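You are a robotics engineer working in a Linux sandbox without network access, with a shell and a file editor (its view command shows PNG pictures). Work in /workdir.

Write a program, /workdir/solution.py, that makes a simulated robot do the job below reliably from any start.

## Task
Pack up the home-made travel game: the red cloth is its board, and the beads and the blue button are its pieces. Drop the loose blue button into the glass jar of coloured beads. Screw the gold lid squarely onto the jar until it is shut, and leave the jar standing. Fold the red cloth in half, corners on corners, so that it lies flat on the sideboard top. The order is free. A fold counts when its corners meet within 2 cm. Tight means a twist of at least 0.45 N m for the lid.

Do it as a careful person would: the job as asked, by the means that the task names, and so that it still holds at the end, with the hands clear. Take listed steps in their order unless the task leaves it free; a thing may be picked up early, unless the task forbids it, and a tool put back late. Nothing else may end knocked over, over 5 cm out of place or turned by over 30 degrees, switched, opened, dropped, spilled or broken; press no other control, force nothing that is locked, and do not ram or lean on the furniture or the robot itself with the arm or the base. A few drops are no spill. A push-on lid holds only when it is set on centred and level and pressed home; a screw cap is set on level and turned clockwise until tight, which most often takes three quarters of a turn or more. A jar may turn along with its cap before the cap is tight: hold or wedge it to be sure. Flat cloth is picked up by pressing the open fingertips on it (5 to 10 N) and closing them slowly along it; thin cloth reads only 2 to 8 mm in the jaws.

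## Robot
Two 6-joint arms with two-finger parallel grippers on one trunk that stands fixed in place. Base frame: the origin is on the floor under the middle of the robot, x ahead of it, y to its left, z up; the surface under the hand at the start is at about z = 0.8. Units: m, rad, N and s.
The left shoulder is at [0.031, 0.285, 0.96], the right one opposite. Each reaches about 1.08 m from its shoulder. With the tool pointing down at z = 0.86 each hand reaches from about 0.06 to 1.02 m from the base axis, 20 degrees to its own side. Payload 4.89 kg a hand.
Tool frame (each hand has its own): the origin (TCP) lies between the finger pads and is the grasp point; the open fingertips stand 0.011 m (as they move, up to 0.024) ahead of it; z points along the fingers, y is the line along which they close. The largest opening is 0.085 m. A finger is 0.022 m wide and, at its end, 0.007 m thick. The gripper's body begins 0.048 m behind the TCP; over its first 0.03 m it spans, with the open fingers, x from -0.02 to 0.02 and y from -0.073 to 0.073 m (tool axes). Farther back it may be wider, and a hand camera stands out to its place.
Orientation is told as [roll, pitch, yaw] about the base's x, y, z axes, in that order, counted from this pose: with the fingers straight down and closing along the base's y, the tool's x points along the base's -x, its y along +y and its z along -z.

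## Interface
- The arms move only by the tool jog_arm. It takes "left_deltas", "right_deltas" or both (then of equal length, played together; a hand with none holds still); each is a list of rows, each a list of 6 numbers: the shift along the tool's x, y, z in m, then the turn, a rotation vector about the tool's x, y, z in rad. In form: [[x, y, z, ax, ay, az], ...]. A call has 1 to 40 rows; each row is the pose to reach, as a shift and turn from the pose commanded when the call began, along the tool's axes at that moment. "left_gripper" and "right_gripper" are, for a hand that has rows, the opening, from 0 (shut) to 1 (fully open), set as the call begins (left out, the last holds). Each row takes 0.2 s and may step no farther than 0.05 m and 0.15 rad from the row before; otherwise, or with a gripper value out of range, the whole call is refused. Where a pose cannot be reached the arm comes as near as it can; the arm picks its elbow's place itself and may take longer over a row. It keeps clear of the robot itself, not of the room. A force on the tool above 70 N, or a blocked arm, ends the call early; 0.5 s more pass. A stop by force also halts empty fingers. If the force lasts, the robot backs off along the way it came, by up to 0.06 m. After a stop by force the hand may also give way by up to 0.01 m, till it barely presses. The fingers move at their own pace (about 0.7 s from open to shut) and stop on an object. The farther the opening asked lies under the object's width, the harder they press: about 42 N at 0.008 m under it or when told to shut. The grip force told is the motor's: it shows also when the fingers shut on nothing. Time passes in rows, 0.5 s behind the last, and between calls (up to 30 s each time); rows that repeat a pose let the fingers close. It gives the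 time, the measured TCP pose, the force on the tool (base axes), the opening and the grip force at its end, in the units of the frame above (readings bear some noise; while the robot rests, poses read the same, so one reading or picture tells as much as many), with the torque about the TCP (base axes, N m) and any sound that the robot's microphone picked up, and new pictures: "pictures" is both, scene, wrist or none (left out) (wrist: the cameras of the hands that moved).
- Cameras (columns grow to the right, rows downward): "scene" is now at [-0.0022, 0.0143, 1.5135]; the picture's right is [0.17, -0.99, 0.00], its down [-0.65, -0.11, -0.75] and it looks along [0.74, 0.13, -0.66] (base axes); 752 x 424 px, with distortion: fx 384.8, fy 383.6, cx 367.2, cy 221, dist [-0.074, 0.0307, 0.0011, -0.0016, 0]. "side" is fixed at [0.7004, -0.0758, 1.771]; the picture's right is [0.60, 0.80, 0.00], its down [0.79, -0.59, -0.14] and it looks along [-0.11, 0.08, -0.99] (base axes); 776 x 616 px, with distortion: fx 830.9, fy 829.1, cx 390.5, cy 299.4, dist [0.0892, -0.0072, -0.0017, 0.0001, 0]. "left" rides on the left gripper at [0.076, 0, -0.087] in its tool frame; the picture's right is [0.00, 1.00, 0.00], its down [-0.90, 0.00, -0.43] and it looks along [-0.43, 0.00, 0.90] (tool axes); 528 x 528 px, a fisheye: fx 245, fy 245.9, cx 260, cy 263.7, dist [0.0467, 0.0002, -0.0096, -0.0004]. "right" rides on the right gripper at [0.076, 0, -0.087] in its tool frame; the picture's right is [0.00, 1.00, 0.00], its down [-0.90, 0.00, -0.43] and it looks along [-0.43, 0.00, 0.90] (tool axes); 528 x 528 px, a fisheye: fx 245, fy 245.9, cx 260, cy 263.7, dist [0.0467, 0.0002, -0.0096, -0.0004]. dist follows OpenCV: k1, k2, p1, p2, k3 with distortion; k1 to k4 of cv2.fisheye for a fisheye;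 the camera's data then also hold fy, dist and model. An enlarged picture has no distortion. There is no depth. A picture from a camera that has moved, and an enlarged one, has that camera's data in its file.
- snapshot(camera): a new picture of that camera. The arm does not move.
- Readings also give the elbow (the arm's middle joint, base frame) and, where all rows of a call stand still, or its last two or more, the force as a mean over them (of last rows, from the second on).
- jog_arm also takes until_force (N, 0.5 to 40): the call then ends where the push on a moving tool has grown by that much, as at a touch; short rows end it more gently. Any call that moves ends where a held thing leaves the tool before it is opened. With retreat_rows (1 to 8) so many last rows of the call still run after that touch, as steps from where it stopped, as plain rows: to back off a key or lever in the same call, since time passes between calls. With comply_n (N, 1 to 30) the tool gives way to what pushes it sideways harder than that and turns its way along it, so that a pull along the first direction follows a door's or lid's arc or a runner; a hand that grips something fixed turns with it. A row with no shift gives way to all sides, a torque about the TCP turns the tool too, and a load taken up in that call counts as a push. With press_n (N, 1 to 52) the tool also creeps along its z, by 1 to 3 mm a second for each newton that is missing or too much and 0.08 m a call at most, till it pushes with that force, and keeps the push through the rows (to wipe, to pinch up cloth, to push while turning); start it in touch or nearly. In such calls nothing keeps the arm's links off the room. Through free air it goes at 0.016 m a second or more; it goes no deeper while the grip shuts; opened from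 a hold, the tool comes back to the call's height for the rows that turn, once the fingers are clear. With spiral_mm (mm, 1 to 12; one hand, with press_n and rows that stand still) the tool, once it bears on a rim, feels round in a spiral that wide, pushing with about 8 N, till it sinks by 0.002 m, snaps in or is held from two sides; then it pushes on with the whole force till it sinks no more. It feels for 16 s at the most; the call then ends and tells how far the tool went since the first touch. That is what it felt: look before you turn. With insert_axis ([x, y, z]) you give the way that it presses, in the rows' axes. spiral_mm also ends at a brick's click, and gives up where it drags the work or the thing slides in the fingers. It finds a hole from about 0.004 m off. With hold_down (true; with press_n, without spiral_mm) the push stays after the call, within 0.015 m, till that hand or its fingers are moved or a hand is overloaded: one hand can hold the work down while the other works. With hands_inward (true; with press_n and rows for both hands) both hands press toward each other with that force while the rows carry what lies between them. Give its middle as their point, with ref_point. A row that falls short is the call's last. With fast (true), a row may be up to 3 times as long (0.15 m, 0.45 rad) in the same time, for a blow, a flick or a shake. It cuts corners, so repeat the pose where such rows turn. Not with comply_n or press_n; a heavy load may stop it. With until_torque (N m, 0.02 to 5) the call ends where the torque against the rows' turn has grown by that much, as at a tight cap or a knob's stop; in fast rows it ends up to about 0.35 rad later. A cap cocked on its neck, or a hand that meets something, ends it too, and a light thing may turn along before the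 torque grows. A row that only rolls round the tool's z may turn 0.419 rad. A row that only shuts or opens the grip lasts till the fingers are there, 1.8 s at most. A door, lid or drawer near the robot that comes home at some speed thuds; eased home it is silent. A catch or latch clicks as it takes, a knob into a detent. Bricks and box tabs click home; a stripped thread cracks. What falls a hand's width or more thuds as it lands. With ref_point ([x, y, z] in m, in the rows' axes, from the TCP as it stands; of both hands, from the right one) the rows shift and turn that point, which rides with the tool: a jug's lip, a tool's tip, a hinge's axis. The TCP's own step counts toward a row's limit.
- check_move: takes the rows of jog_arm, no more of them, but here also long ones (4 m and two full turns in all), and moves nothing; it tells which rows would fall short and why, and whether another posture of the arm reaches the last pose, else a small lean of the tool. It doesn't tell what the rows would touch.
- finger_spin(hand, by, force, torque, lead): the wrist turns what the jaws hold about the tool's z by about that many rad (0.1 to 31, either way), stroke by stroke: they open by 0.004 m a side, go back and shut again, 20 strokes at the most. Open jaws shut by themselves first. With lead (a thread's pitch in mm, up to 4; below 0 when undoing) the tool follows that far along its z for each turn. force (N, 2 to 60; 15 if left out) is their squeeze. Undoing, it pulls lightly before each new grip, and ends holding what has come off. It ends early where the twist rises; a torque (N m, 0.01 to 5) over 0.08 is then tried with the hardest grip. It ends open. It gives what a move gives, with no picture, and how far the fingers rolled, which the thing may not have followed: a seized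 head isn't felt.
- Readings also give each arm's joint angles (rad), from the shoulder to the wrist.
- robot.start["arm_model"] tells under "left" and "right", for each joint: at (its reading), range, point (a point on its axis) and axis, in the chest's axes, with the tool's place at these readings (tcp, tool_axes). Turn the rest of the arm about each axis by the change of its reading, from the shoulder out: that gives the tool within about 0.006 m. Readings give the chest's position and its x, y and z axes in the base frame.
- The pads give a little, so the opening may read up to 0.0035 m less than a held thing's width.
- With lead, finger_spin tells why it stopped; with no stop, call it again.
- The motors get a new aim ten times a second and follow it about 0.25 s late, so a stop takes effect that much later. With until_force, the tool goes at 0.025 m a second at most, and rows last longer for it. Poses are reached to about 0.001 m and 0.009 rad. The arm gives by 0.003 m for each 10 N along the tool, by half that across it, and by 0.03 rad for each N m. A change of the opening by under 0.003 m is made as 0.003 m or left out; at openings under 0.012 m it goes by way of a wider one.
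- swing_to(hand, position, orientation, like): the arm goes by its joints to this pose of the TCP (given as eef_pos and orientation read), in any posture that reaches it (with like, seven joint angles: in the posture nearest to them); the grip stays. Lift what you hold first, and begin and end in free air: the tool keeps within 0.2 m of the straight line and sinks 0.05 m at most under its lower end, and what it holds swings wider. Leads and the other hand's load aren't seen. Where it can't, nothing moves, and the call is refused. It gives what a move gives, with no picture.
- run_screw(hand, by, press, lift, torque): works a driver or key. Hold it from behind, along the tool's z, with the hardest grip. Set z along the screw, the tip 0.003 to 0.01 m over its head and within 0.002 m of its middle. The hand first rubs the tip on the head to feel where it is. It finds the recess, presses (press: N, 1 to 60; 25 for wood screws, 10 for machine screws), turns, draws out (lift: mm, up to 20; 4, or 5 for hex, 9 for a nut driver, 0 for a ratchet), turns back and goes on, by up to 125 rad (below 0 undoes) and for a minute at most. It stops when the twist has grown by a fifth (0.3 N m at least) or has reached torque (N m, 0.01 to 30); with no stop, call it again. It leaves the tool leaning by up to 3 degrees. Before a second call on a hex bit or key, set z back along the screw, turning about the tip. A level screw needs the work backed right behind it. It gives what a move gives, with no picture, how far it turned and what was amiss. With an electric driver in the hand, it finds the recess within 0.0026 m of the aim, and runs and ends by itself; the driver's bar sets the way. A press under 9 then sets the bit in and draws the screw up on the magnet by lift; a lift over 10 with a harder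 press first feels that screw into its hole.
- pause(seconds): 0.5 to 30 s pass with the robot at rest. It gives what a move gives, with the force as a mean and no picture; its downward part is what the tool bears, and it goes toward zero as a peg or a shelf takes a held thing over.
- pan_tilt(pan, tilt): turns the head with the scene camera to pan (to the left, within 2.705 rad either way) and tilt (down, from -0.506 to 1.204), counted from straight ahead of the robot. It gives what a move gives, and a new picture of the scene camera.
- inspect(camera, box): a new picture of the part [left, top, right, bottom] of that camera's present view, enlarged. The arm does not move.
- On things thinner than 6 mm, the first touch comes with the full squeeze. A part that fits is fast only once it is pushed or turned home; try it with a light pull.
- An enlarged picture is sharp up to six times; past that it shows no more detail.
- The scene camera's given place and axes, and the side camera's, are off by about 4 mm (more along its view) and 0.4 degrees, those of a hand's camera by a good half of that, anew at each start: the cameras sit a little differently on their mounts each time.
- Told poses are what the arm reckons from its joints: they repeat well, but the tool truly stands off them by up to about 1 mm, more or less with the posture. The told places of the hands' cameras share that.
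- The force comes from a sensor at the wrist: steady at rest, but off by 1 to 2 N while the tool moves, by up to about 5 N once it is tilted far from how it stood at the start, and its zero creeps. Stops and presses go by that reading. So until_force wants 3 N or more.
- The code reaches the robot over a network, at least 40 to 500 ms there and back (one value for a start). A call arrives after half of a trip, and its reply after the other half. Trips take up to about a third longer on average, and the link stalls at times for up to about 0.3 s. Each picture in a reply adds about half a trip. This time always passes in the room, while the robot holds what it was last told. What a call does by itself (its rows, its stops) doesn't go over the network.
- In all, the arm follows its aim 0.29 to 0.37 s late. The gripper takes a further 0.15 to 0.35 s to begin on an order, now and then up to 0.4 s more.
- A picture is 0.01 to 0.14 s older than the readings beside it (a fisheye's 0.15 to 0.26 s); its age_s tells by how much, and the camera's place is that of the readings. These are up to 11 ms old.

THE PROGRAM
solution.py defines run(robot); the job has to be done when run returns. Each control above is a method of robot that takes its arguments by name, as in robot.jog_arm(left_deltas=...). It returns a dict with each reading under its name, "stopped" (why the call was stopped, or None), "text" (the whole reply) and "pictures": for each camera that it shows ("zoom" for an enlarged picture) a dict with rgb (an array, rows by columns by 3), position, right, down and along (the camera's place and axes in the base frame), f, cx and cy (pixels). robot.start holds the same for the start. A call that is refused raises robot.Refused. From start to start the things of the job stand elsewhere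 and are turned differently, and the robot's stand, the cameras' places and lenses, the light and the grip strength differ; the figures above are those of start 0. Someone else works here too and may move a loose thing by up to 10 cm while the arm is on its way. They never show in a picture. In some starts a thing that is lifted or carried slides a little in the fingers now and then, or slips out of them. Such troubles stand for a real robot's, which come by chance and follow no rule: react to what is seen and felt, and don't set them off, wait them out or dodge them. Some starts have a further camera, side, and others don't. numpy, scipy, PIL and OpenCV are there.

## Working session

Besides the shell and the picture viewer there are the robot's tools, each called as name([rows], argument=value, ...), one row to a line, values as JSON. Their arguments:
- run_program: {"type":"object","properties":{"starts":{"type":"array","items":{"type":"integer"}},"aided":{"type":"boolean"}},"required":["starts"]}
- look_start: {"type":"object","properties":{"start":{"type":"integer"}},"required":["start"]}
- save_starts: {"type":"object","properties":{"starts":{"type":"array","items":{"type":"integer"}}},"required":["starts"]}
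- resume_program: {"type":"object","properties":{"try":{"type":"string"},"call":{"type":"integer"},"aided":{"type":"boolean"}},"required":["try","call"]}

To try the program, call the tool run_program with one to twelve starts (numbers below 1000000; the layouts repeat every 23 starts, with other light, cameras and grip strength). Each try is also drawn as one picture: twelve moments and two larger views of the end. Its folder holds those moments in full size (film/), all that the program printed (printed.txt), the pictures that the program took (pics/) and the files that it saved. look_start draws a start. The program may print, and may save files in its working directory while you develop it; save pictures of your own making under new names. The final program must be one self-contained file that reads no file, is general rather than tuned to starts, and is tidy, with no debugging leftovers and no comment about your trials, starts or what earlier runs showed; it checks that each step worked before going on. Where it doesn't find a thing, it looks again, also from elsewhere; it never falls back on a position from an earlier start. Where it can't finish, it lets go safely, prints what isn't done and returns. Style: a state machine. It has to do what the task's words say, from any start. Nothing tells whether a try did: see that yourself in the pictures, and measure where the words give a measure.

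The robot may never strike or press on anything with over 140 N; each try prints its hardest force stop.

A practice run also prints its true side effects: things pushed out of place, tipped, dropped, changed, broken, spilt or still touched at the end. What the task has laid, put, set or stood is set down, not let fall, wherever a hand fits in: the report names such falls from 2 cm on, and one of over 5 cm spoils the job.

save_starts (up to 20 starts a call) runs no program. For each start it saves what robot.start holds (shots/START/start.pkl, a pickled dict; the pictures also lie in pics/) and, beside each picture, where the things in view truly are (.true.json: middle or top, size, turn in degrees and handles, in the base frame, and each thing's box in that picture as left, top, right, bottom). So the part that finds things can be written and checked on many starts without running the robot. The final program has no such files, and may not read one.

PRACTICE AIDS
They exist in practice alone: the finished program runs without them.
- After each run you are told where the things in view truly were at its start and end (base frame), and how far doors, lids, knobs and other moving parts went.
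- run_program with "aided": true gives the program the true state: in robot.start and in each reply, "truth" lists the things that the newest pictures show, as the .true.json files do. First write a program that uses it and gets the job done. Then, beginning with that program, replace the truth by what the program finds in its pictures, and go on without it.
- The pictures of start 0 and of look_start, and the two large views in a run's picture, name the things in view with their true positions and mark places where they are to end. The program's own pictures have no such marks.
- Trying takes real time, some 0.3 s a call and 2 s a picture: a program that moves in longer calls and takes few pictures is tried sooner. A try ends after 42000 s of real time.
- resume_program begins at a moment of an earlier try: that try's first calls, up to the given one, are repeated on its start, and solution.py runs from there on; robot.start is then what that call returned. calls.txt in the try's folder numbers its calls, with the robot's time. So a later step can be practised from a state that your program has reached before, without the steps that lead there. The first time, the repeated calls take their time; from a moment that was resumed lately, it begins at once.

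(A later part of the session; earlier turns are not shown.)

```bash
cd /workdir && cat src/c_job.py
```

```text
# ---------------------------------------------------------------- planning

AMPLE, TIGHT = 0.02, 0.008      # clearances: more is no better, less will not do
PINCH = 0.019                   # the opening with which the cloth is pinched
LID_SEATED = 0.1208             # the TCP's height over the table when the held lid is on the thread


def around(xy, reach):
    return xy - reach, xy + reach


def roomiest(options, clearance):
    """Of some (cost, option), the one with the most clearance for its cost; None if all are too tight."""
    best, best_score = None, -np.inf
    for cost, option in sorted(options, key=lambda pair: pair[0]):
        if AMPLE - cost <= best_score:
            break
        clear = min(AMPLE, clearance(option))
        if clear >= TIGHT and clear - cost > best_score:
            best, best_score = option, clear - cost
    return best


def best_grip(grip, places, solids, hands=tuple(SIDE)):
    """The (hand, twist, pitch) with which a thing can be gripped at all of some places, or None."""
    outline = hand_outline(grip.opening)
    options = [(0.0015 * (rank + abs(turn)) + 0.01 * max(np.linalg.norm(places - shoulder(hand)[:2], axis=1)),
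                (hand, bearing(hand, places[0]) + turn, pitch))
               for hand, (rank, pitch), turn in product(hands, enumerate(grip.pitches), np.linspace(-2.6, 2.6, 21))]

    def clearance(option):
        poses = [pose for xy in places for pose in way_in(grip_pose(grip, xy, *option[1:]))]
        return room(option[0], poses, outline, solids)

    return roomiest(options, clearance)


def low_way(hand, start, goal, floor, outline, solids):
    """Poses from start to goal that stay as near the height `floor` as things allow, or None."""
    ends = [room(hand, [pose], outline, solids) - 0.001 for pose in (start, goal)]
    first, last = (pose.raised(floor - pose.tcp[2]) for pose in (start, goal))
    sideways = unit(np.cross(UP, last.tcp - first.tcp))
    best, least = None, np.inf
    for share, swerve in [(0.5, 0), *product((0.15, 0.5, 0.85), (-0.12, -0.06, 0.06, 0.12))]:
        bend = first.toward(last, share).shifted(swerve * sideways)
        poses = [a.toward(b, part) for a, b in ((first, bend), (bend, last))
                 for part in np.linspace(0, 1, 2 + int(np.linalg.norm(b.tcp - a.tcp) / 0.018))[:-1]] + [last]
        gone = np.r_[0, np.cumsum(np.linalg.norm(np.diff([pose.tcp for pose in poses], axis=0), axis=1))]
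        needs = np.minimum(0.012, np.minimum(ends[0] + gone / 4, ends[1] + (gone[-1] - gone) / 4))
        lifts = [next((lift for lift in np.arange(0, 0.2, 0.01)
                       if room(hand, [pose.raised(lift)], outline, solids) >= need), np.inf)
                 for pose, need in zip(poses, needs)]
        cost = 0.018 * sum(lifts) + 0.01 * gone[-1]
        if cost < least:
            least = cost
            best = [pose.raised(max(lifts[max(i - 1, 0):i + 2])) for i, pose in enumerate(poses)] + [goal]
    return best


def pressing_pose(xy, height, twist, pitch, toward):
    """The leaning pose in which the lowest edge of the shut fingertips lies on a point."""
    pose = Pose(np.zeros(3), twist).pitched(pitch, toward)
    tips = np.array(list(product((-0.011, 0.011), (-0.007, 0.007), [tip_reach(0)]))) @ pose.axes.T
    return pose._replace(tcp=over(xy, height) - tips[tips[:, 2] < tips[:, 2].min() + 0.001].mean(0))


def holding_way(xy):
    """The holder's poses from the cruising height to the jar."""
    hold = holding_pose(xy)
    beside = hold.shifted(-0.08 * hold.axes[:2, 2]).raised(0.01)
    return [beside.raised(CRUISE - beside.tcp[2]), beside, beside.toward(hold, 0.5), hold]


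def holder_solids(xy):
    """The room that the holder's fingers, camera, body and wrist take at the jar."""
    back = -unit(holding_pose(xy).axes[:2, 2])
    return [Solid(xy + distance * back, (0, 0), radius, top) for distance, radius, top in
            ((0.06, 0.08, 0.08), (0.087, 0.024, 0.16), (0.16, 0.05, 0.13), (0.25, 0.1, 0.16))]


def turning_pose(xy, height):
    """The turner's pose over the jar, wound back for a long clockwise turn."""
    return Pose(over(xy, height), bearing(TURNER, xy) + 2.2)


def corner_pose(cloth, hand, corner, inset):
    """The pose, camera outward, whose shut tips touch the top `inset` along the cloth from a corner."""
    twist = np.arctan2(*cloth.along[::-1]) - SIDE[hand] * np.pi / 2
    tips = over(corner + inset * cloth.along - 0.013 * cloth.outward(hand), 0)
    return Pose(tips, twist).pitched(0.05, twist).backed(tip_reach(0))


def fold_way(cloth, hand):
    """An arch of poses from the pinch at a far corner to the near corner, low enough to leave slack."""
    start = corner_pose(cloth, hand, cloth.far[hand], -0.012)
    end = corner_pose(cloth, hand, cloth.near[hand], 0.016)
    rise = 0.44 * np.linalg.norm(end.tcp - start.tcp)
    return [start.toward(end, (1 - np.cos(angle)) / 2).raised(0.004 + rise * np.sin(angle))
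            for angle in np.linspace(0, np.pi, 17)]


# ---------------------------------------------------------------- the job

JAR_OUT = "the jar stands where it can be held"
BUTTON_IN = "the button is in the jar"
LID_SHUT = "the lid is screwed shut"
FOLDED = "the cloth is folded"
JAR_BACK = "the jar stands in its own place"
TRIES = 6


class Load(NamedTuple):
    """What a hand carries, the pose in which it was gripped and where it stood."""
    hand: str
    name: str
    pose: Pose
    xy: np.ndarray


class Job:
    """The state machine. A state is a method that gives the next one; a Setback leads to recover."""

    def __init__(self, robot):
        self.arms = Arms(robot)
        self.cloth = None
        self.places = {}            # of the round things that stand on the top
        self.fixtures = {}          # solids for the wall, the press and the drawer box
        self.jar_home = None
        self.load = None
        self.jar_held = False
        self.lid_on = False
        self.goal = None
        self.done = set()
        self.setbacks = []

    def run(self):
        state = self.find_board
        while state:
            print(f"{self.arms.reading['t']:.0f} s: {state.__name__}")
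            try:
                state = state()
            except Setback as setback:
                print("   ", setback)
                self.setbacks.append(self.goal)
                state = self.recover if self.setbacks.count(self.goal) <= TRIES else self.finish

    # ------------------------------------------------------------ shared steps

    def look_of(self, name):
        return SHUT_JAR if name == "jar" and self.lid_on else LOOKS[name]

    def solids(self, but=None):
        solids = [solid for group in self.fixtures.values() for solid in group]
        for name in self.places.keys() - {but}:
            size = GRIPS.get(name) or LOOKS[name]._replace(radius=0.041, top=0.099)
            solids.append(Solid(self.places[name], (0, 0), size.radius, size.top))
        if self.jar_held:
            solids += holder_solids(self.places["jar"])
        if FOLDED in self.done:
            corners = [*self.cloth.near.values(), *self.cloth.far.values()]
            solids.append(Solid(self.cloth.middle, np.ptp(corners, axis=0) / 2, 0, 0.015))
        return solids

    def place_of(self, name):
        if name not in self.places:
            raise Setback(f"the {name} has not been found")
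        return self.places[name]

    def sight(self, view, name):
        """Update a thing's place from a view; tells whether the view shows it."""
        look = self.look_of(name)
        xy, fit = fit_round(view, look, self.places[name])
        if fit < 0.7:
            guess = find_round([view], look, around(self.places[name], 0.14))
            if guess is not None:
                xy, fit = fit_round(view, look, guess)
        if fit >= 0.55:
            self.places[name] = xy
        return fit >= 0.55

    def confirm(self, hand, name, within=0.008):
        """Look with a hand: the thing has to be where it is thought to be. Gives its exact place."""
        expected, view = self.place_of(name), self.arms.look(hand)
        if name not in [thing for thing in self.places if self.sight(view, thing)]:
            raise Setback(f"the {name} is not to be seen where it was")
        if np.linalg.norm(self.places[name] - expected) > within:
            raise Setback(f"the {name} is {100 * np.linalg.norm(self.places[name] - expected):.1f} cm from where it was")
        return self.places[name]

    def make_way_for(self, hand):
        if not self.jar_held:
            self.arms.park(*SIDE.keys() - {hand})

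    def holds(self, hand, name):
        least, most = GRIPS[name].widths
        return least < self.arms.width(hand) < most

    def pick(self, name, choice):
        """Close in on a thing, looking at it on the way, and grip it."""
        if choice is None:
            raise Setback(f"there is no room to grip the {name}")
        (hand, twist, pitch), arms, grip = choice, self.arms, GRIPS[name]
        self.make_way_for(hand)
        arms.travel({hand: grip_pose(grip, self.places[name], twist, pitch).backed(0.1)}, grip.opening)
        for distance in (0.04, 0.004 if name == "button" else 0.0):
            pose = grip_pose(grip, self.confirm(hand, name), twist, pitch)
            arms.move({hand: [pose.backed(distance)]}, step=0.01, rest=1, until_force=8)
        if name == "button":
            arms.lower_to_touch(hand, 0.012)
            arms.move({hand: [arms.pose(hand).raised(0.002)]})
        arms.stay([hand], opening=0)
        if not self.holds(hand, name):
            raise Setback(f"the jaws read {1000 * arms.width(hand):.1f} mm, which is not the {name}")
        self.load = Load(hand, name, arms.pose(hand), self.places.pop(name))

    def carry(self, goal):
        """Carry the load to a pose, no higher over the top than need be."""
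        (hand, name, gripped, xy), arms = self.load, self.arms
        outline = np.vstack([hand_outline(arms.width(hand)),
                             (standing_outline(GRIPS[name], xy) - gripped.tcp) @ gripped.axes])
        way = low_way(hand, arms.pose(hand), goal, gripped.tcp[2] + 0.01, outline, self.solids())
        if way is None:
            raise Setback(f"there is no clear way for the {name}")
        arms.move({hand: way}, step=0.02, rest=1)
        if not self.holds(hand, name):
            raise Setback(f"the {name} has left the fingers")

    def put(self, xy):
        """Set the load down at a place, turned as it was, and see that it stands there."""
        (hand, name, gripped, origin), arms = self.load, self.arms
        self.carry(gripped.shifted(xy - origin).raised(0.01))
        if not arms.lower_to_touch(hand, 0.018):
            raise Setback(f"the {name} does not come to rest")
        self.load, self.places[name] = None, xy
        arms.stay([hand], opening=GRIPS[name].opening)
        arms.move({hand: [arms.pose(hand).backed(0.06)]}, step=0.02, rest=1)
        self.confirm(hand, name, within=0.015)

    def release_jar(self):
        way = holding_way(self.places["jar"])
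        self.arms.stay([HOLDER], opening=WIDE)
        self.jar_held = False
        self.arms.move({HOLDER: way[1::-1]}, step=0.025)

    # ------------------------------------------------------------ states: looking and choosing

    def find_board(self):
        """Find the cloth, around which the game lies."""
        arms, area = self.arms, (np.array([0.3, -0.7]), np.array([1.1, 0.7]))
        self.cloth = find_cloth([View(arms.robot.start["pictures"]["scene"])], area, 0.004)
        for pan in (0.0, 0.5, -0.5):
            if self.cloth is None:
                arms.park(*SIDE)
                picture = arms.robot.pan_tilt(pan=pan, tilt=0.8)["pictures"]["scene"]
                self.cloth = find_cloth([View(picture)], area, 0.004)
        if self.cloth is None:
            print("    the red cloth is not to be seen")
        return self.survey if self.cloth else self.finish

    def survey(self):
        """Look the top over with both hands, from other places after each setback."""
        arms, middle = self.arms, self.cloth.middle
        stand = middle + (0.05 * self.cloth.along if FOLDED in self.done else 0)
        stand = stand + 0.03 * (heading(2.4 * len(self.setbacks)) - heading(0))
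        views = []
        for ahead, left, twist in ((-0.04, 0.14, 0.0), (0.06, 0.1, 1.4), (0.13, 0.07, 0.0), (0.06, 0.1, -1.4)):
            arms.travel({hand: Pose(over(stand + [ahead, left + 0.17 * (side - 1)], 0.27), side * twist).pitched(0.2, 0)
                         for hand, side in SIDE.items()}, WIDE)
            views += [(hand, arms.look(hand)) for hand in SIDE]
        area = stand + [-0.21, -0.55], stand + [0.38, 0.5]
        self.note_round_things(views, area)
        views = [view for _, view in views]
        self.note_fixtures(views, area)
        self.cloth = find_cloth(views, around(middle, 0.28), 0.002) or self.cloth
        return self.choose

    def note_round_things(self, views, area):
        """Find the round things, and correct the cameras' poses so that the views agree on them."""
        away = {"button": BUTTON_IN in self.done, "lid": self.lid_on}
        looks = {name: self.look_of(name) for name in LOOKS if not away.get(name)}
        guesses = {name: find_round([view for _, view in views], look, area) for name, look in looks.items()}
        self.places = {name: xy for name, xy in guesses.items() if xy is not None}
        fits = [(hand, view, looks[name], *fit_round(view, looks[name], xy))
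                for (hand, view), (name, xy) in product(views, self.places.items())]
        errors = mount_errors([fit[:4] for fit in fits if fit[4] > 0.8])
        for hand in SIDE:
            self.arms.mounts[hand] += errors[hand]
        views = [view.remount(errors[hand]) for hand, view in views]
        for name, guess in list(self.places.items()):
            places = [xy for xy, fit in (fit_round(view, looks[name], guess) for view in views) if fit > 0.6]
            if places:
                self.places[name] = np.median(places, 0)
            else:
                del self.places[name]

    def note_fixtures(self, views, area):
        box, control = find_drawer_box(views, area), find_control_box(views, area)
        edge = find_back_edge(views, (area[0] + [0.3, 0.3], area[1] + [0.1, -0.2]))
        if box is not None:
            self.fixtures.setdefault("box", [Solid(box, np.divide(DRAWER_BOX[:2], 2), 0, DRAWER_BOX[2]),
                                             Solid(box, (0.078, 0.06), 0, 0.115)])
        if control is not None:
            self.fixtures.setdefault("press", [Solid(control, (0.085, 0.07), 0.008, CONTROL_BOX[2]),
                                               Solid(control + [0.07, 0.24], (0.17, 0.16), 0, 0.135),
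                                               Solid(control + [0.09, 0.24], (0.1, 0.15), 0, 0.38)])
        if edge is not None:
            self.fixtures.setdefault("wall", [Solid(np.array([edge + 0.53, 0]), (0.5, 2), 0, 2)])
< truncated lines 308-341 >
...ot is None:
            raise Setback("there is no free spot for the jar")
        self.pick("jar", best_grip(grip, [jar, spot], solids))
        if self.jar_home is None:
            self.jar_home = self.load.xy
        self.put(spot)
        return self.achieved()

    def return_jar(self):
        """Stand the jar where it stood, a little to the free side if that is a cramped place."""
        grip, jar, solids = GRIPS["jar"], self.place_of("jar"), self.solids(but="jar")
        spot = roomiest([(distance / 2, self.jar_home + distance * heading(angle))
                         for distance, angle in product((0, 0.01, 0.02), np.arange(8) * np.pi / 4)],
                        lambda xy: gap(standing_outline(grip, xy), solids) / 2 + 0.002)
        if spot is None:
            raise Setback("the jar's place is taken")
        self.pick("jar", best_grip(grip, [spot, jar], solids))
        self.put(spot)
        return self.achieved()

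    # ------------------------------------------------------------ states: button

    def pick_button(self):
        choice = best_grip(GRIPS["button"], [self.place_of("button")], self.solids(but="button"))
        if choice is None:
            return self.draw_button_out
        self.pick("button", choice)
        return self.drop_button

    def draw_button_out(self):
        """Slide the button out of a cramped place, under the tips of the leaning fingers."""
        arms, grip, button, solids = self.arms, GRIPS["button"], self.places["button"], self.solids(but="button")
        shut, options = hand_outline(0), []
        leans = [(0.35, 0), (0.6, 0), *product((0.6, 0.9), (-1.6, -1.05, 1.05, 1.6))]
        for hand, away, askew, (pitch, spin) in product(SIDE, np.linspace(-1.5, 1.5, 7), (0, -0.3, 0.3), leans):
            pose = pressing_pose(button - 0.002 * heading(away), grip.top, away + spin, pitch, away + askew)
            cost = 0.001 * (pitch + abs(away) + abs(askew) + abs(spin)) + 0.01 * np.linalg.norm(pose.tcp - shoulder(hand))
            options.append((cost, (hand, pose, -0.13 * heading(away))))

        def clearance(option):
            hand, pose, pull = option
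            track = np.array([over(button + share * pull, 0) for share in np.linspace(0.2, 1, 8)])
            poses = way_in(pose) + [pose.shifted(share * pull) for share in (0.15, 0.3, 0.6, 1)]
            return min(room(hand, poses, shut, solids) + 0.004, gap(track, solids) - grip.radius, gap(track[-1:], solids) - 0.04)

        choice = roomiest(options, clearance)
        if choice is None:
            raise Setback("the button lies where the hands can't get at it")
        hand, pose, pull = choice
        self.make_way_for(hand)
        arms.travel({hand: pose.backed(0.1)}, 0)
        pose = pose.shifted(self.confirm(hand, "button") - button)
        arms.move({hand: [pose.raised(0.005)]}, step=0.01, until_force=6)
        arms.lower_to_touch(hand, 0.012, force=3)
        pulled = arms.pose(hand).raised(-0.001).shifted(pull)
        arms.move({hand: [pulled.shifted(-pull), pulled, pulled.raised(0.02), pulled.raised(0.02).backed(0.04)]},
                  step=0.008, rest=1)
        self.places["button"] = button + pull
        self.confirm(hand, "button", within=0.08)
        return self.pick_button

    def drop_button(self):
        """Let the button go just inside the jar's mouth."""
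        arms, hand, jar = self.arms, self.load.hand, self.place_of("jar")
        twist = bearing(hand, jar)
        mouth = Pose(over(jar, 0.122), twist).pitched(0.25, twist).backed(tip_reach(0))
        self.carry(mouth.raised(0.025).shifted(0.02 * heading(twist)))
        mouth = mouth.shifted(self.confirm(hand, "jar") - jar)
        arms.move({hand: [mouth]}, step=0.02)
        if arms.lower_to_touch(hand, 0.018) or not self.holds(hand, "button"):
            raise Setback("the button did not get into the jar's mouth")
        self.load = None
        arms.stay([hand], rows=3, opening=0.027)
        arms.move({hand: [mouth.raised(0.025)]}, step=0.02)
        for turn in (1.6, -1.6):
            peering = mouth._replace(twist=twist + turn).raised(0.025).shifted(0.06 * heading(twist + turn))
            arms.move({hand: [peering]}, rest=1)
            blue, seen = arms.look(hand).sample("blue", plane(around(self.places["jar"], 0.034), 0, 0.001, 0.042))
            print('DBG blue', np.sum(seen & (blue > 0.17)))
            if np.sum(seen & (blue > 0.17)) >= 30:
                return self.achieved()
        raise Setback("the button is not to be seen in the jar")

    # ------------------------------------------------------------ states: lid

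    def upright_lid_grip(self, xy):
        solids = self.solids(but="lid") + holder_solids(self.place_of("jar"))
        return best_grip(GRIPS["lid"]._replace(pitches=(0.0,)), [xy], solids, [TURNER])

    def bring_lid(self):
        """Where the turner can't grip the lid from straight above, lay it where it can."""
        if self.lid_on or self.upright_lid_grip(self.place_of("lid")):
            return self.hold_jar
        grip, lid, solids = GRIPS["lid"], self.places["lid"], self.solids(but="lid")
        edge = np.mean(list(self.cloth.far.values()), 0)
        spots = [edge + offset for offset in product((-0.04, 0, 0.04), np.arange(-0.12, 0.17, 0.04))]
        spot = roomiest([(0.02 * np.linalg.norm(xy - lid), xy) for xy in spots],
                        lambda xy: gap(standing_outline(grip, xy), solids) - 0.02 if self.upright_lid_grip(xy) else 0)
        if spot is None:
            raise Setback("there is no free spot for the lid")
        self.pick("lid", best_grip(grip, [lid, spot], solids))
        self.put(spot)
        return self.hold_jar

    def hold_jar(self):
        """Grip the jar's body from the side, while the turner's camera watches from above."""
        arms, jar = self.arms, self.place_of("jar")
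        way = holding_way(jar)
        if room(HOLDER, way, hand_outline(WIDE), self.solids(but="jar")) < TIGHT / 2:
            self.done.discard(JAR_OUT)
            raise Setback("there is no room to hold the jar where it stands")
        self.make_way_for(HOLDER)
        arms.travel({HOLDER: way[0]}, WIDE)
        arms.move({HOLDER: [way[1].raised(0.03)]})
        arms.move({HOLDER: [way[1]]}, step=0.01, until_force=8)
        arms.travel({TURNER: turning_pose(jar, 0.17)}, WIDE)
        arms.move({HOLDER: holding_way(self.confirm(TURNER, "jar"))[1:]}, step=0.01, until_force=6)
        self.jar_held = True
        arms.stay([HOLDER], opening=0)
        if not 0.066 < arms.width(HOLDER) < 0.075:
            raise Setback("the holder has not got the jar")
        self.confirm(TURNER, "jar")
        return self.screw_lid if self.lid_on else self.pick_lid

    def pick_lid(self):
        self.pick("lid", self.upright_lid_grip(self.place_of("lid")))
        return self.seat_lid

    def seat_lid(self):
        """Centre the lid over the mouth and let it feel its way onto the thread."""
        arms, jar = self.arms, self.places["jar"]
        above = turning_pose(jar, LID_SEATED + 0.02)
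        self.carry(above)
        lifted = arms.pose(TURNER).tcp[2] - self.load.pose.tcp[2]
        lid, fit = fit_round(arms.look(TURNER), LOOKS["lid"]._replace(top=LOOKS["lid"].top + lifted), jar)
        print('DBG lid in hand', lid - jar, fit)
        if fit < 0.4 or np.linalg.norm(lid - jar) > 0.006:
            raise Setback("the lid does not sit squarely in the fingers")
        arms.move({TURNER: [above.shifted(jar - lid)]})
        arms.lower_to_touch(TURNER, 0.025, force=3)
        if arms.pose(TURNER).tcp[2] > TABLE + LID_SEATED + 0.0015:
            arms.stay([TURNER], rows=3, press_n=8, spiral_mm=6)
        if not self.holds(TURNER, "lid") or arms.pose(TURNER).tcp[2] > TABLE + LID_SEATED + 0.004:
            raise Setback("the lid has not sunk onto the thread")
        self.load, self.lid_on = None, True
        return self.screw_lid

    def screw_lid(self):
        """Turn the lid clockwise, with a fresh grip for each stroke, until it is snug."""
        arms, jar = self.arms, self.places["jar"]
        height = LID_SEATED
        for _ in range(4):
            arms.stay([TURNER], opening=0.07)
            start = turning_pose(jar, height)
            arms.move({TURNER: [start.raised(arms.pose(TURNER).tcp[2] - start.tcp[2])]})
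            arms.move({TURNER: [start]}, step=0.005, until_force=6)
            arms.stay([TURNER], opening=0)
            while self.holds(TURNER, "lid") and arms.pose(TURNER).twist > bearing(TURNER, jar) - 1.5:
                if arms.jog({TURNER: np.outer([1, 2, 3, 4, 5, 6, 7, 8, 8], [0, 0, 0, 0, 0, 0.1])},
                            press_n=6, until_torque=0.25):
                    return self.tighten_lid
            if not self.holds(TURNER, "lid"):
                raise Setback("the turner has not got the lid")
            height = arms.pose(TURNER).tcp[2] - TABLE
        raise Setback("the lid does not get snug")

    def tighten_lid(self):
        """Turn on in small steps until the lid is well past tight, then let go and look at it."""
        arms = self.arms
        for _ in range(30):
            arms.jog({TURNER: [[0, 0, 0, 0, 0, 0.025]] * 2})
            if arms.twisting(TURNER) > 0.65:
                break
        twist, height = arms.twisting(TURNER), arms.pose(TURNER).tcp[2] - TABLE
        print(f"    twist {twist:.2f} N m, drawn down by {1000 * (LID_SEATED - height):.1f} mm")
        if twist < 0.55:
            raise Setback("the lid is not tight")
        arms.stay([TURNER], opening=0.07)
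        arms.move({TURNER: [arms.pose(TURNER).raised(0.06)]}, step=0.02, rest=1)
        self.confirm(TURNER, "jar")
        arms.park(TURNER)
        self.release_jar()
        return self.achieved()

    # ------------------------------------------------------------ states: cloth

    def see_cloth(self):
        cloth = find_cloth([self.arms.look(hand) for hand in SIDE], around(self.cloth.middle, 0.25))
        if cloth is None:
            raise Setback("the cloth is not to be seen")
        return cloth

    def pinching(self):
        return [hand for hand in SIDE if 0.0006 < self.arms.width(hand) < 0.009]

    def pinch_cloth(self):
        """Pinch up the two far corners."""
        arms = self.arms
        arms.travel({hand: fold_way(self.cloth, hand)[6].raised(0.02) for hand in SIDE}, PINCH)
        self.cloth = cloth = self.see_cloth()
        print('DBG cloth', cloth)
        if cloth.area < 0.85 * CLOTH_AREA:
            raise Setback("the cloth does not lie open")
        if min(room(hand, fold_way(cloth, hand), hand_outline(PINCH), self.solids()) for hand in SIDE) <= 0:
            self.done.discard(JAR_OUT)
            raise Setback("there is no room for the fold")
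        for deeper in (0.0, 0.005, 0.01):
            empty = [hand for hand in SIDE if hand not in self.pinching()]
            poses = {hand: fold_way(cloth, hand)[0].shifted(-deeper * cloth.along) for hand in empty}
            arms.move({hand: [pose.raised(0.015)] for hand, pose in poses.items()}, opening=PINCH)
            arms.move({hand: [pose.raised(0.003)] for hand, pose in poses.items()})
            arms.stay(empty, rows=5, press_n=8)
            arms.stay(empty, opening=0, press_n=8)
            if len(self.pinching()) == 2:
                return self.fold_cloth
        raise Setback("a corner of the cloth does not come up")

    def fold_cloth(self):
        """Carry the far corners over, and lay them on the near ones where those are seen to lie."""
        arms, cloth = self.arms, self.cloth
        ways = {hand: fold_way(cloth, hand) for hand in SIDE}
        for first, last in ((1, 4), (4, 13)):
            if arms.follow({hand: way[first:last] for hand, way in ways.items()}, rest=1) or len(self.pinching()) < 2:
                raise Setback("a corner of the cloth has left the fingers")
        near = self.see_cloth().near
        print('DBG near', near)
        for hand, way in ways.items():
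            end = corner_pose(cloth, hand, near[hand], 0.006).raised(0.004)
            change = end.tcp - way[-1].tcp
            ways[hand] = [pose.shifted(share * change) for pose, share in zip(way[13:], (0.25, 0.5, 0.75, 1))]
        arms.move(ways)
        arms.stay(SIDE, rows=3, opening=PINCH)
        arms.move({hand: [way[-1].raised(0.04)] for hand, way in ways.items()}, step=0.01)
        return self.check_fold

    def check_fold(self):
        """Corners that miss each other show as an outline that is longer or wider than half the cloth."""
        self.arms.move({hand: [fold_way(self.cloth, hand)[11].raised(0.04)] for hand in SIDE}, rest=1)
        spread, self.cloth = self.cloth, self.see_cloth()
        cloth = self.cloth
        print('DBG folded', cloth, [np.linalg.norm(cloth.far[h] - cloth.near[h]) for h in SIDE])
        longer = max(2 * np.linalg.norm(cloth.far[hand] - cloth.near[hand])
                     - np.linalg.norm(spread.far[hand] - spread.near[hand]) for hand in SIDE)
        wider = (np.linalg.norm(cloth.near["left"] - cloth.near["right"])
                 - np.linalg.norm(spread.near["left"] - spread.near["right"]))
        if max(longer, wider) > 0.015:
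            raise Setback(f"the corners miss each other by about {100 * max(longer, wider):.1f} cm")
        return self.achieved()

    # ------------------------------------------------------------ states: setbacks and the end

    def let_go(self):
        """Set down what is carried, open both hands and draw them clear, whatever else fails."""
        for step in (self.put_load_back, self.lower_load, self.open_and_rise):
            try:
                step()
            except Setback as setback:
                print("   ", setback)

    def put_load_back(self):
        if self.load and self.holds(self.load.hand, self.load.name):
            self.put(self.load.xy)

    def lower_load(self):
        load, self.load = self.load, None
        if load and self.holds(load.hand, load.name):
            self.arms.lower_to_touch(load.hand, self.arms.pose(load.hand).tcp[2] - load.pose.tcp[2] + 0.005)

    def open_and_rise(self):
        arms = self.arms
        for hand in [TURNER] if self.jar_held else SIDE:
            if arms.pose(hand).tcp[2] < CRUISE - 0.005:
                arms.stay([hand], opening=arms.width(hand) + 0.012)
                arms.follow({hand: [arms.pose(hand).overhead()]}, step=0.02)
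        if self.jar_held:
            arms.park(TURNER)
            self.release_jar()

    def recover(self):
        self.let_go()
        return self.survey if self.cloth else self.find_board

    def finish(self):
        self.let_go()
        try:
            self.arms.park(*SIDE)
        except Setback as setback:
            print("   ", setback)
        for goal in (BUTTON_IN, LID_SHUT, FOLDED, JAR_BACK):
            print("done:" if goal in self.done else "NOT done:", goal)


def run(robot):
    Job(robot).run()
```

```bash
cd /workdir && cat dev/wrap.py dev/build.sh dev/lg.sh dev/ed.py dev/mont.py dev/common.py; ls runs | tail -30
```

```text
# ---- development wrapper: logs every call
import pickle as _pk, builtins as _bi
np.set_printoptions(precision=4, suppress=True, linewidth=200)
_log = open('log.txt', 'a')
def print(*a):
    _bi.print(*a, file=_log, flush=True)
    if str(a[0]).startswith(('   ', 'NOT')): _bi.print(*[str(x)[:150] for x in a])
class _Spy:
    def __init__(s, r): s.r = r; s.start = r.start; s.Refused = r.Refused; s.n = 0
    def __getattr__(s, name):
        def call(**kw):
            o = getattr(s.r, name)(**kw); s.n += 1
            opt = {k: (round(v, 3) if isinstance(v, float) else v) for k, v in kw.items() if not k.endswith('deltas')}
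            for h in SIDE:
                if h + '_deltas' in kw:
                    print(f"#{s.n} {o['t']:.1f} {h[0]} n{len(kw[h+'_deltas'])} {opt or ''} p{o[h+'_eef_pos']} o{o[h+'_orientation']} F{o[h+'_force']} T{o[h+'_ft_torque'][2]} w{o[h+'_width']} g{o[h+'_finger_force']}", 'STOP ' + o['stopped'][:150] if o['stopped'] else '')
            if name != 'jog_arm': print(f"#{s.n} {name} {opt}")
            else:
                ex = [l for l in o['text'].split('\n') if not l.startswith(('t:', 'left_', 'right_', 'chest', 'head')) and 'joints allow' not in l and l != o['stopped'] and 'stops so far' not in l]
                if ex: print('  EX', ex)
            t = o.get('truth')
            if t and name == 'snapshot':
                t = t.get('things', []) if isinstance(t, dict) else t
                print('  TRUE', *[(x['name'], x.get('own_corners') or x['centre'], x.get('tilt', x.get('top_z'))) for x in t if x['name'] in ('bead jar', 'lid', 'red patch') or x['name'] == 'button' and not (0.865 < x['centre'][2] < 0.88 and x['centre'][1] < -0.25)])
            return o
        return call
def run(robot):
    job = Job(_Spy(robot))
    choose = job.choose
    def logged():
        print('DBG', job.places, {k: v[0].xy for k, v in job.fixtures.items()}, job.arms.mounts)
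        _pk.dump({k: (tuple(v) if k == 'cloth' else {a: [tuple(x) for x in b] for a, b in v.items()} if k == 'fixtures' else v) for k, v in vars(job).items() if k not in ('arms', 'choose', 'load')} | {'mounts': job.arms.mounts}, open(f'state{job.arms.robot.n}.pkl', 'wb'))
        return choose()
    logged.__name__ = 'choose'
    job.choose = logged
    job.run()
cd /workdir
cat src/a_body.py src/b_eyes.py src/c_job.py > dev/sol.py
if [ "$1" = final ]; then grep -v "print('DBG" dev/sol.py > solution.py; else cat dev/sol.py dev/wrap.py $1 > solution.py; fi
sed -e 's/stop=None//' -e 's/the force on the tool changed by as much.*/TOUCH/' "$@" | cut -c1-200
def edit(f,*pairs):
    f='/workdir/src/'+f; s=open(f).read()
    for a,b in zip(pairs[::2],pairs[1::2]):
        assert s.count(a)==1,(s.count(a),a[:80]); s=s.replace(a,b)
    open(f,'w').write(s)
def setdef(f,name,new):
    import re
    f='/workdir/src/'+f; s=open(f).read()
    m=re.search(r'^( *)def '+name+r'\(.*?(?=^\n+(?: {0,4}def | {0,4}# --| {0,4}@|class |[A-Z_]+[ ,])|\Z)',s,re.S|re.M)
    ind=len(m.group(1))
    if ind==0: m=re.search(r'^def '+name+r'\(.*?(?=^\n\n\S|\Z)',s,re.S|re.M)
    open(f,'w').write(s[:m.start()]+new.strip('\n')+'\n'+s[m.end():])
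import sys, cv2, numpy as np
out=sys.argv[1]; cols=int(sys.argv[2]); h=int(sys.argv[3]); fs=sys.argv[4:]
ims=[]
for f in fs:
    i=cv2.imread(f); i=cv2.resize(i,(int(i.shape[1]*h/i.shape[0]),h),interpolation=cv2.INTER_AREA if h<i.shape[0] else cv2.INTER_CUBIC)
    cv2.putText(i,'/'.join(f.split('/')[-2:])[-34:],(3,14),0,0.45,(0,255,255),1); ims.append(i)
rows=[np.hstack(ims[i:i+cols]) for i in range(0,len(ims),cols)]
W=max(r.shape[1] for r in rows)
cv2.imwrite(out,np.vstack([np.pad(r,((0,0),(0,W-r.shape[1]),(0,0))) for r in rows]))
import pickle, json, glob, numpy as np
def load(s):
    st=pickle.load(open(f'/workdir/shots/{s}/start.pkl','rb'))
    T={}
    for f in glob.glob(f'/workdir/shots/{s}/pics/*.true.json'):
        for t in json.load(open(f))['things']:
            if t['name']=='button' and t['centre'][2]>0.85: continue
            T[t['name']]=t
    return st,T
006_start1
006_start13
006_start21
006_start24
006_start28
006_start5
007_start1
008_start1
009_start1
010_start1
011_start1
011_start13
011_start21
011_start24
011_start5
012_start11
012_start15
012_start16
012_start17
012_start18
012_start2
012_start3
012_start4
012_start5
012_start7
012_start8
012_start9
013_start0
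013_start17
013_start5
```

```bash
cd /workdir && sed -n 305,345p src/c_job.py; sh dev/lg.sh runs/013_start0/log.txt | grep -v '^  TRUE' | sed -n 1,130p | cut -c1-170
```

```text
                                               Solid(control + [0.09, 0.24], (0.1, 0.15), 0, 0.38)])
        if edge is not None:
            self.fixtures.setdefault("wall", [Solid(np.array([edge + 0.53, 0]), (0.5, 2), 0, 2)])

    def choose(self):
        """Go on with the first part of the job that is neither done nor given up."""
        for goal, state in ((JAR_OUT, self.bring_jar), (BUTTON_IN, self.pick_button), (LID_SHUT, self.bring_lid),
                            (FOLDED, self.pinch_cloth), (JAR_BACK, self.return_jar)):
            possible = goal in (JAR_OUT, FOLDED) or JAR_OUT in self.done
            if possible and goal not in self.done and self.setbacks.count(goal) < TRIES:
                self.goal = goal
                return state
        return self.finish

    def achieved(self):
        self.done.add(self.goal)
        return self.choose

    # ------------------------------------------------------------ states: jar

    def bring_jar(self):
        """Stand the jar beside the cloth, with room for both hands and for the fold."""
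        cloth, grip, jar, solids = self.cloth, GRIPS["jar"], self.place_of("jar"), self.solids(but="jar")
        small = [solid for solid in solids if solid.top < 0.03]

        def clearance(xy):
            outline, standing = standing_outline(grip, xy), [Solid(xy, (0, 0), grip.radius, grip.top)]
            return min(gap(outline, solids) - 0.02, gap(outline, small) - 0.03,
                       room(HOLDER, holding_way(xy), hand_outline(WIDE), solids),
                       room(TURNER, way_in(turning_pose(xy, LID_SEATED)), hand_outline(WIDE), solids),
                       *(room(hand, fold_way(cloth, hand), hand_outline(PINCH), standing) for hand in SIDE))

        spot = roomiest([(0.03 * (abs(ahead + 0.04) + aside) + 0.003 * (hand == HOLDER),
                          cloth.middle + ahead * cloth.along + aside * cloth.outward(hand))
                         for hand, ahead, aside in product(SIDE, np.arange(-0.12, 0.13, 0.02), (0.17, 0.19, 0.23))],
                        clearance)
        if spot is None:
            raise Setback("there is no free spot for the jar")
        self.pick("jar", best_grip(grip, [jar, spot], solids))
        if self.jar_home is None:
            self.jar_home = self.load.xy
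0 s: find_board
0 s: survey
#1 2.3 l n7 {'left_gripper': 1.0, 'right_gripper': 1.0} p[0.5757, 0.1116, 1.07] o[-0.001, -0.197, 0.002] F[-0.8, -0.4, 0.6] T0.0 w0.0853 g0.0 
#1 2.3 r n7 {'left_gripper': 1.0, 'right_gripper': 1.0} p[0.5755, -0.228, 1.0703] o[0.001, -0.201, -0.001] F[-0.3, 0.8, 0.6] T-0.03 w0.0853 g0.0 
#2 snapshot {'camera': 'left'}
#3 snapshot {'camera': 'right'}
#4 7.0 l n14 {'left_gripper': 1.0, 'right_gripper': 1.0} p[0.6758, 0.0721, 1.07] o[-0.2, -0.039, 1.403] F[-1.1, -0.4, 0.4] T-0.01 w0.0853 g0.0 
#4 7.0 r n14 {'left_gripper': 1.0, 'right_gripper': 1.0} p[0.6769, -0.2674, 1.0693] o[0.199, -0.035, -1.4] F[-0.3, 0.5, -0.8] T-0.02 w0.0853 g0.1 
#5 snapshot {'camera': 'left'}
#6 snapshot {'camera': 'right'}
#7 11.6 l n14 {'left_gripper': 1.0, 'right_gripper': 1.0} p[0.7465, 0.0417, 1.07] o[0.0, -0.199, -0.002] F[-1.5, -0.5, 0.7] T0.0 w0.0853 g0.0 
#7 11.6 r n14 {'left_gripper': 1.0, 'right_gripper': 1.0} p[0.7451, -0.2983, 1.0706] o[0.002, -0.197, -0.004] F[-0.4, -0.2, -0.1] T-0.02 w0.0853 g0.2 
#8 snapshot {'camera': 'left'}
#9 snapshot {'camera': 'right'}
#10 16.3 l n14 {'left_gripper': 1.0, 'right_gripper': 1.0} p[0.6758, 0.0725, 1.0699] o[0.196, -0.04, -1.405] F[-0.9, -0.1, -0.2] T-0.01 w0.0853 g0.0 
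#10 16.3 r n14 {'left_gripper': 1.0, 'right_gripper': 1.0} p[0.6766, -0.268, 1.0695] o[-0.199, -0.037, 1.407] F[0.5, 0.7, 0.1] T-0.04 w0.0853 g0.1 
#11 snapshot {'camera': 'left'}
#12 snapshot {'camera': 'right'}
16 s: choose
DBG {'jar': array([0.8133, 0.0299]), 'lid': array([0.8188, 0.1296]), 'button': array([ 0.7124, -0.1844]), 'pen pot': array([ 0.8587, -0.1797])} {'box': array([ 0.8535, -0
16 s: bring_jar
#13 22.5 r n15  p[0.33, -0.2797, 1.1006] o[-0.004, 0.004, 0.002] F[0.0, -0.2, -0.7] T0.0 w0.0853 g0.0 
#14 25.8 l n12 {'left_gripper': 1.0} p[0.7921, 0.0362, 1.0118] o[0.002, -0.199, -0.277] F[-1.1, -0.8, 0.5] T0.02 w0.0853 g0.1 
#15 snapshot {'camera': 'left'}
#16 29.7 l n8 {'until_force': 8} p[0.8046, 0.0329, 0.9535] o[0.002, -0.199, -0.279] F[-1.8, -0.4, 0.9] T0.0 w0.0853 g0.0 
#17 snapshot {'camera': 'left'}
#18 32.9 l n6 {'until_force': 8} p[0.8129, 0.0305, 0.9135] o[0.002, -0.199, -0.279] F[-0.9, -0.7, 0.7] T0.01 w0.0853 g0.0 
#19 35.2 l n1 {'left_gripper': 0.0} p[0.8127, 0.0304, 0.9136] o[-0.002, -0.201, -0.277] F[-1.1, -0.8, 0.6] T0.03 w0.0545 g42.4 
#20 40.1 l n19  p[0.591, 0.1717, 0.9237] o[-0.002, -0.199, -0.277] F[-0.6, -0.9, -2.5] T0.01 w0.0545 g41.6 
#21 42.3 l n8 {'until_force': 4} p[0.5912, 0.1719, 0.914] o[-0.002, -0.199, -0.277] F[-0.9, -1.3, -2.3] T0.04 w0.0545 g41.0 STOP stopped in row 7 (left hand): TOUCH
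#22 43.8 l n1 {'left_gripper': 1.0} p[0.5913, 0.1719, 0.9141] o[-0.002, -0.199, -0.277] F[-1.0, -1.3, 0.3] T0.05 w0.0848 g0.1 
#23 45.8 l n5  p[0.5791, 0.1756, 0.9728] o[-0.002, -0.199, -0.277] F[-0.7, -0.2, 1.0] T0.01 w0.0848 g0.0 
#24 snapshot {'camera': 'left'}
46 s: choose
DBG {'lid': array([0.8186, 0.1304]), 'button': array([ 0.7127, -0.1845]), 'pen pot': array([ 0.8587, -0.1797]), 'jar': array([0.5926, 0.1718])} {'box': array([ 0.8535, -0
46 s: pick_button
#25 49.6 l n11  p[0.3293, 0.28, 1.0997] o[-0.002, -0.002, -0.002] F[-1.0, -0.4, 0.6] T0.0 w0.0848 g0.1 
#26 54.1 r n15 {'right_gripper': 0.424} p[0.7125, -0.1845, 0.9247] o[0.002, 0.002, 0.143] F[-0.9, 0.9, 0.0] T0.01 w0.0369 g0.0 
#27 snapshot {'camera': 'right'}
#28 58.1 r n7 {'until_force': 8} p[0.713, -0.1846, 0.8652] o[0.002, -0.007, 0.152] F[-0.6, -0.5, -0.1] T0.0 w0.0369 g0.0 
#29 snapshot {'camera': 'right'}
#30 61.1 r n5 {'until_force': 8} p[0.7129, -0.1843, 0.8286] o[0.002, 0.004, 0.143] F[0.2, 0.7, -0.2] T0.0 w0.0369 g0.1 
#31 62.9 r n5 {'until_force': 4} p[0.7129, -0.1844, 0.8224] o[0.002, 0.004, 0.143] F[-0.4, 0.0, 0.3] T0.0 w0.0369 g0.1 STOP stopped in row 5 (right hand): TOUCH
#32 64.0 r n1  p[0.713, -0.1843, 0.8244] o[0.002, 0.004, 0.143] F[-0.7, 0.4, -0.2] T-0.01 w0.0369 g0.0 
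#33 65.7 r n1 {'right_gripper': 0.0} p[0.713, -0.1842, 0.8249] o[-0.007, 0.002, 0.143] F[-0.5, 0.4, 1.1] T-0.01 w0.022 g42.5 
66 s: drop_button
#34 74.3 r n36  p[0.6039, 0.1798, 0.9706] o[0.005, -0.251, 0.638] F[-0.2, 0.4, -0.6] T-0.05 w0.022 g41.7 
#35 snapshot {'camera': 'right'}
#36 76.1 r n2  p[0.5883, 0.1683, 0.9454] o[-0.003, -0.25, 0.64] F[0.0, 0.9, 0.5] T-0.01 w0.022 g41.7 
#37 78.7 r n8 {'until_force': 4} p[0.588, 0.1682, 0.9273] o[-0.004, -0.248, 0.641] F[0.5, 1.0, -0.5] T-0.02 w0.022 g41.3 
#38 80.6 r n3 {'right_gripper': 0.318} p[0.588, 0.1682, 0.9273] o[-0.004, -0.248, 0.641] F[0.7, 0.4, -0.4] T-0.01 w0.0268 g0.0 
#39 82.2 r n3  p[0.5878, 0.1682, 0.9699] o[0.005, -0.253, 0.63] F[-0.1, 0.3, -0.3] T-0.05 w0.0268 g0.1 
#40 85.7 r n13  p[0.5504, 0.2154, 0.9696] o[-0.248, 0.005, 2.239] F[0.1, -0.4, 0.7] T-0.02 w0.0268 g0.0 
#41 snapshot {'camera': 'right'}
DBG blue 29
#42 92.0 r n25  p[0.6225, 0.1185, 0.971] o[0.249, 0.005, -0.957] F[-0.5, 1.2, 0.1] T-0.07 w0.0268 g0.0 
#43 snapshot {'camera': 'right'}
DBG blue 101
92 s: choose
DBG {'lid': array([0.8186, 0.1304]), 'pen pot': array([ 0.8587, -0.1797]), 'jar': array([0.5927, 0.1718])} {'box': array([ 0.8535, -0.408 ]), 'press': array([0.556, 0.332
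92 s: bring_lid
92 s: hold_jar
#44 96.4 r n15 {'right_gripper': 1.0} p[0.6235, 0.0923, 1.0006] o[0.003, 1.323, -1.204] F[1.2, 0.6, 1.3] T0.22 w0.0853 g0.1 
#45 98.2 r n4  p[0.6231, 0.0928, 0.8753] o[-0.007, 1.327, -1.211] F[1.8, -0.2, 2.3] T0.28 w0.0853 g0.1 
#46 100.3 r n3 {'until_force': 8} p[0.6232, 0.0917, 0.8463] o[-0.003, 1.326, -1.207] F[1.4, 0.7, 2.8] T0.26 w0.0853 g0.0 
#47 104.8 l n18 {'left_gripper': 1.0} p[0.5927, 0.1717, 0.9692] o[-0.002, 0.0, 1.963] F[-0.7, -0.4, 0.1] T0.0 w0.0848 g0.1 
#48 snapshot {'camera': 'left'}
#49 109.5 r n9 {'until_force': 6} p[0.5935, 0.1643, 0.8361] o[-0.007, 1.325, -1.21] F[1.8, 0.2, 2.6] T0.29 w0.0853 g0.0 
#50 111.9 r n1 {'right_gripper': 0.0} p[0.5937, 0.1639, 0.8364] o[-0.002, 1.326, -1.208] F[2.8, -0.4, 2.5] T0.28 w0.0712 g41.6 
#51 snapshot {'camera': 'left'}
112 s: pick_lid
#52 117.2 l n20 {'left_gripper': 1.0} p[0.8187, 0.1298, 0.9215] o[0.002, 0.002, -0.162] F[-0.3, 0.3, 0.8] T0.01 w0.0848 g0.0 
#53 snapshot {'camera': 'left'}
#54 121.2 l n8 {'until_force': 8} p[0.82, 0.1298, 0.8618] o[0.0, 0.002, -0.169] F[-1.4, -0.6, 0.7] T0.02 w0.0848 g0.1 
#55 snapshot {'camera': 'left'}
#56 124.4 l n6 {'until_force': 8} p[0.8213, 0.1307, 0.8215] o[-0.007, 0.0, -0.16] F[-0.7, -0.1, 0.0] T0.03 w0.0848 g0.1 
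#57 126.8 l n1 {'left_gripper': 0.0} p[0.8212, 0.1305, 0.8216] o[-0.007, 0.0, -0.16] F[-1.9, -0.1, 3.1] T0.01 w0.0604 g41.5 
127 s: seat_lid
#58 133.9 l n24  p[0.5887, 0.1725, 0.9397] o[-0.005, -0.002, 1.958] F[-0.9, -0.4, -0.2] T0.01 w0.0604 g41.3 
#59 snapshot {'camera': 'left'}
DBG lid in hand [-0.0007 -0.0004] 0.36666666666666664
    the lid does not sit squarely in the fingers
134 s: recover
#60 141.3 l n24  p[0.8209, 0.13, 0.8311] o[-0.005, 0.0, -0.161] F[-1.3, 0.1, 0.0] T0.0 w0.0604 g42.1 
#61 143.6 l n8 {'until_force': 4} p[0.8212, 0.1302, 0.8216] o[-0.005, 0.0, -0.159] F[-1.4, -1.1, 0.5] T0.02 w0.0604 g41.4 STOP stopped in row 7 (left hand): TOUCH
#62 145.3 l n1 {'left_gripper': 1.0} p[0.8212, 0.1301, 0.8217] o[-0.005, 0.0, -0.159] F[-1.3, -0.9, 0.5] T0.01 w0.0853 g0.0 
#63 147.2 l n5  p[0.8212, 0.1307, 0.8817] o[-0.005, 0.0, -0.159] F[-1.0, -1.0, 0.7] T0.0 w0.0853 g0.1 
#64 snapshot {'camera': 'left'}
#65 148.8 l n1 {'left_gripper': 1.0} p[0.8212, 0.1307, 0.8816] o[-0.005, 0.0, -0.159] F[-1.1, -1.1, 1.0] T-0.02 w0.0853 g0.1 
#66 150.9 l n6  p[0.8213, 0.1313, 0.9994] o[-0.005, 0.0, -0.159] F[-1.2, -1.1, 0.9] T-0.01 w0.0853 g0.1 
#67 155.3 l n17  p[0.3306, 0.2807, 1.1005] o[0.0, 0.004, 0.0] F[-0.2, -0.7, 0.4] T-0.01 w0.0853 g0.0 
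#68 156.8 r n1 {'right_gripper': 1.0} p[0.5937, 0.164, 0.8364] o[-0.003, 1.326, -1.208] F[2.0, 0.2, 2.1] T0.31 w0.0853 g0.0 
#69 159.9 r n11  p[0.6208, 0.0921, 1.0001] o[-0.005, 1.325, -1.211] F[1.0, 0.5, 1.3] T0.19 w0.0853 g0.0 
160 s: survey
#70 165.4 l n23 {'left_gripper': 1.0, 'right_gripper': 1.0} p[0.5262, 0.1394, 1.0712] o[-0.002, -0.202, -0.002] F[-0.9, -0.8, 0.5] T0.04 w0.0853 g0.0 
#70 165.4 r n23 {'left_gripper': 1.0, 'right_gripper': 1.0} p[0.5274, -0.2007, 1.0692] o[0.002, -0.197, 0.0] F[-0.5, 0.8, 0.4] T-0.05 w0.0853 g0.0 
#71 snapshot {'camera': 'left'}
#72 snapshot {'camera': 'right'}
#73 170.1 l n14 {'left_gripper': 1.0, 'right_gripper': 1.0} p[0.6273, 0.1005, 1.07] o[-0.201, -0.035, 1.403] F[-0.8, -0.9, 1.0] T0.01 w0.0853 g0.1 
#73 170.1 r n14 {'left_gripper': 1.0, 'right_gripper': 1.0} p[0.6269, -0.24, 1.0703] o[0.201, -0.033, -1.4] F[-1.1, 0.7, 0.1] T-0.05 w0.0853 g0.1 
#74 snapshot {'camera': 'left'}
#75 snapshot {'camera': 'right'}
#76 174.8 l n14 {'left_gripper': 1.0, 'right_gripper': 1.0} p[0.6969, 0.0693, 1.0696] o[0.0, -0.194, 0.005] F[-1.3, -1.0, 0.1] T0.0 w0.0853 g0.3 
#76 174.8 r n14 {'left_gripper': 1.0, 'right_gripper': 1.0} p[0.697, -0.2703, 1.0701] o[0.0, -0.203, -0.005] F[0.0, 0.3, 0.4] T-0.05 w0.0853 g0.1 
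#77 snapshot {'camera': 'left'}
#78 snapshot {'camera': 'right'}
#79 179.4 l n14 {'left_gripper': 1.0, 'right_gripper': 1.0} p[0.6271, 0.1002, 1.0699] o[0.199, -0.036, -1.405] F[-1.2, -0.2, 0.2] T0.0 w0.0853 g0.1 
#79 179.4 r n14 {'left_gripper': 1.0, 'right_gripper': 1.0} p[0.6264, -0.2408, 1.0703] o[-0.196, -0.033, 1.41] F[0.2, 0.5, -0.3] T-0.05 w0.0853 g0.0 
#80 snapshot {'camera': 'left'}
#81 snapshot {'camera': 'right'}
179 s: choose
DBG {'jar': array([0.59  , 0.1713]), 'lid': array([0.8189, 0.1298]), 'pen pot': array([ 0.8587, -0.1796])} {'box': array([ 0.8535, -0.408 ]), 'press': array([0.556, 0.332
179 s: bring_lid
179 s: hold_jar
#82 185.7 l n15  p[0.3299, 0.2805, 1.0998] o[0.0, -0.002, 0.002] F[-1.2, -0.9, -0.7] T0.0 w0.0853 g0.0 
#83 193.2 r n33 {'right_gripper': 1.0} p[0.6219, 0.0909, 1.0002] o[0.012, 1.326, -1.197] F[1.3, 0.8, 1.7] T0.27 w0.0853 g0.0 
#84 194.9 r n4  p[0.6197, 0.0919, 0.876] o[-0.023, 1.33, -1.227] F[2.9, 0.6, 2.3] T0.46 w0.0853 g0.1 
#85 197.1 r n4 {'until_force': 8} p[0.6208, 0.0911, 0.8457] o[0.014, 1.327, -1.19] F[1.8, 0.8, 1.7] T0.32 w0.0853 g0.1 
#86 201.7 l n18 {'left_gripper': 1.0} p[0.5897, 0.1712, 0.9696] o[0.002, 0.0, 1.958] F[-2.0, -0.1, 0.3] T0.0 w0.0853 g0.0 
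#87 snapshot {'camera': 'left'}
#88 206.4 r n9 {'until_force': 6} p[0.5927, 0.1646, 0.8361] o[-0.018, 1.321, -1.215] F[1.3, 0.0, 2.2] T0.22 w0.0853 g0.0 
#89 208.7 r n1 {'right_gripper': 0.0} p[0.5927, 0.1645, 0.8362] o[-0.021, 1.321, -1.216] F[1.1, -0.7, 2.5] T0.24 w0.0712 g41.1 
#90 snapshot {'camera': 'left'}
209 s: pick_lid
#91 214.1 l n20 {'left_gripper': 1.0} p[0.818, 0.1311, 0.9213] o[0.005, 0.002, -0.159] F[-2.0, -0.7, 0.5] T0.0 w0.0853 g0.1 
#92 snapshot {'camera': 'left'}
#93 218.1 l n7 {'until_force': 8} p[0.8201, 0.1296, 0.8615] o[-0.004, 0.0, -0.168] F[-0.6, 0.1, -0.1] T-0.02 w0.0853 g0.1 
#94 snapshot {'camera': 'left'}
#95 221.2 l n6 {'until_force': 8} p[0.8204, 0.1295, 0.8213] o[-0.004, 0.0, -0.168] F[-0.7, -0.7, 0.1] T0.01 w0.0853 g0.0 
#96 223.6 l n1 {'left_gripper': 0.0} p[0.8204, 0.1294, 0.8215] o[-0.004, 0.0, -0.168] F[-0.7, -0.9, 0.1] T0.02 w0.06 g41.5 
```

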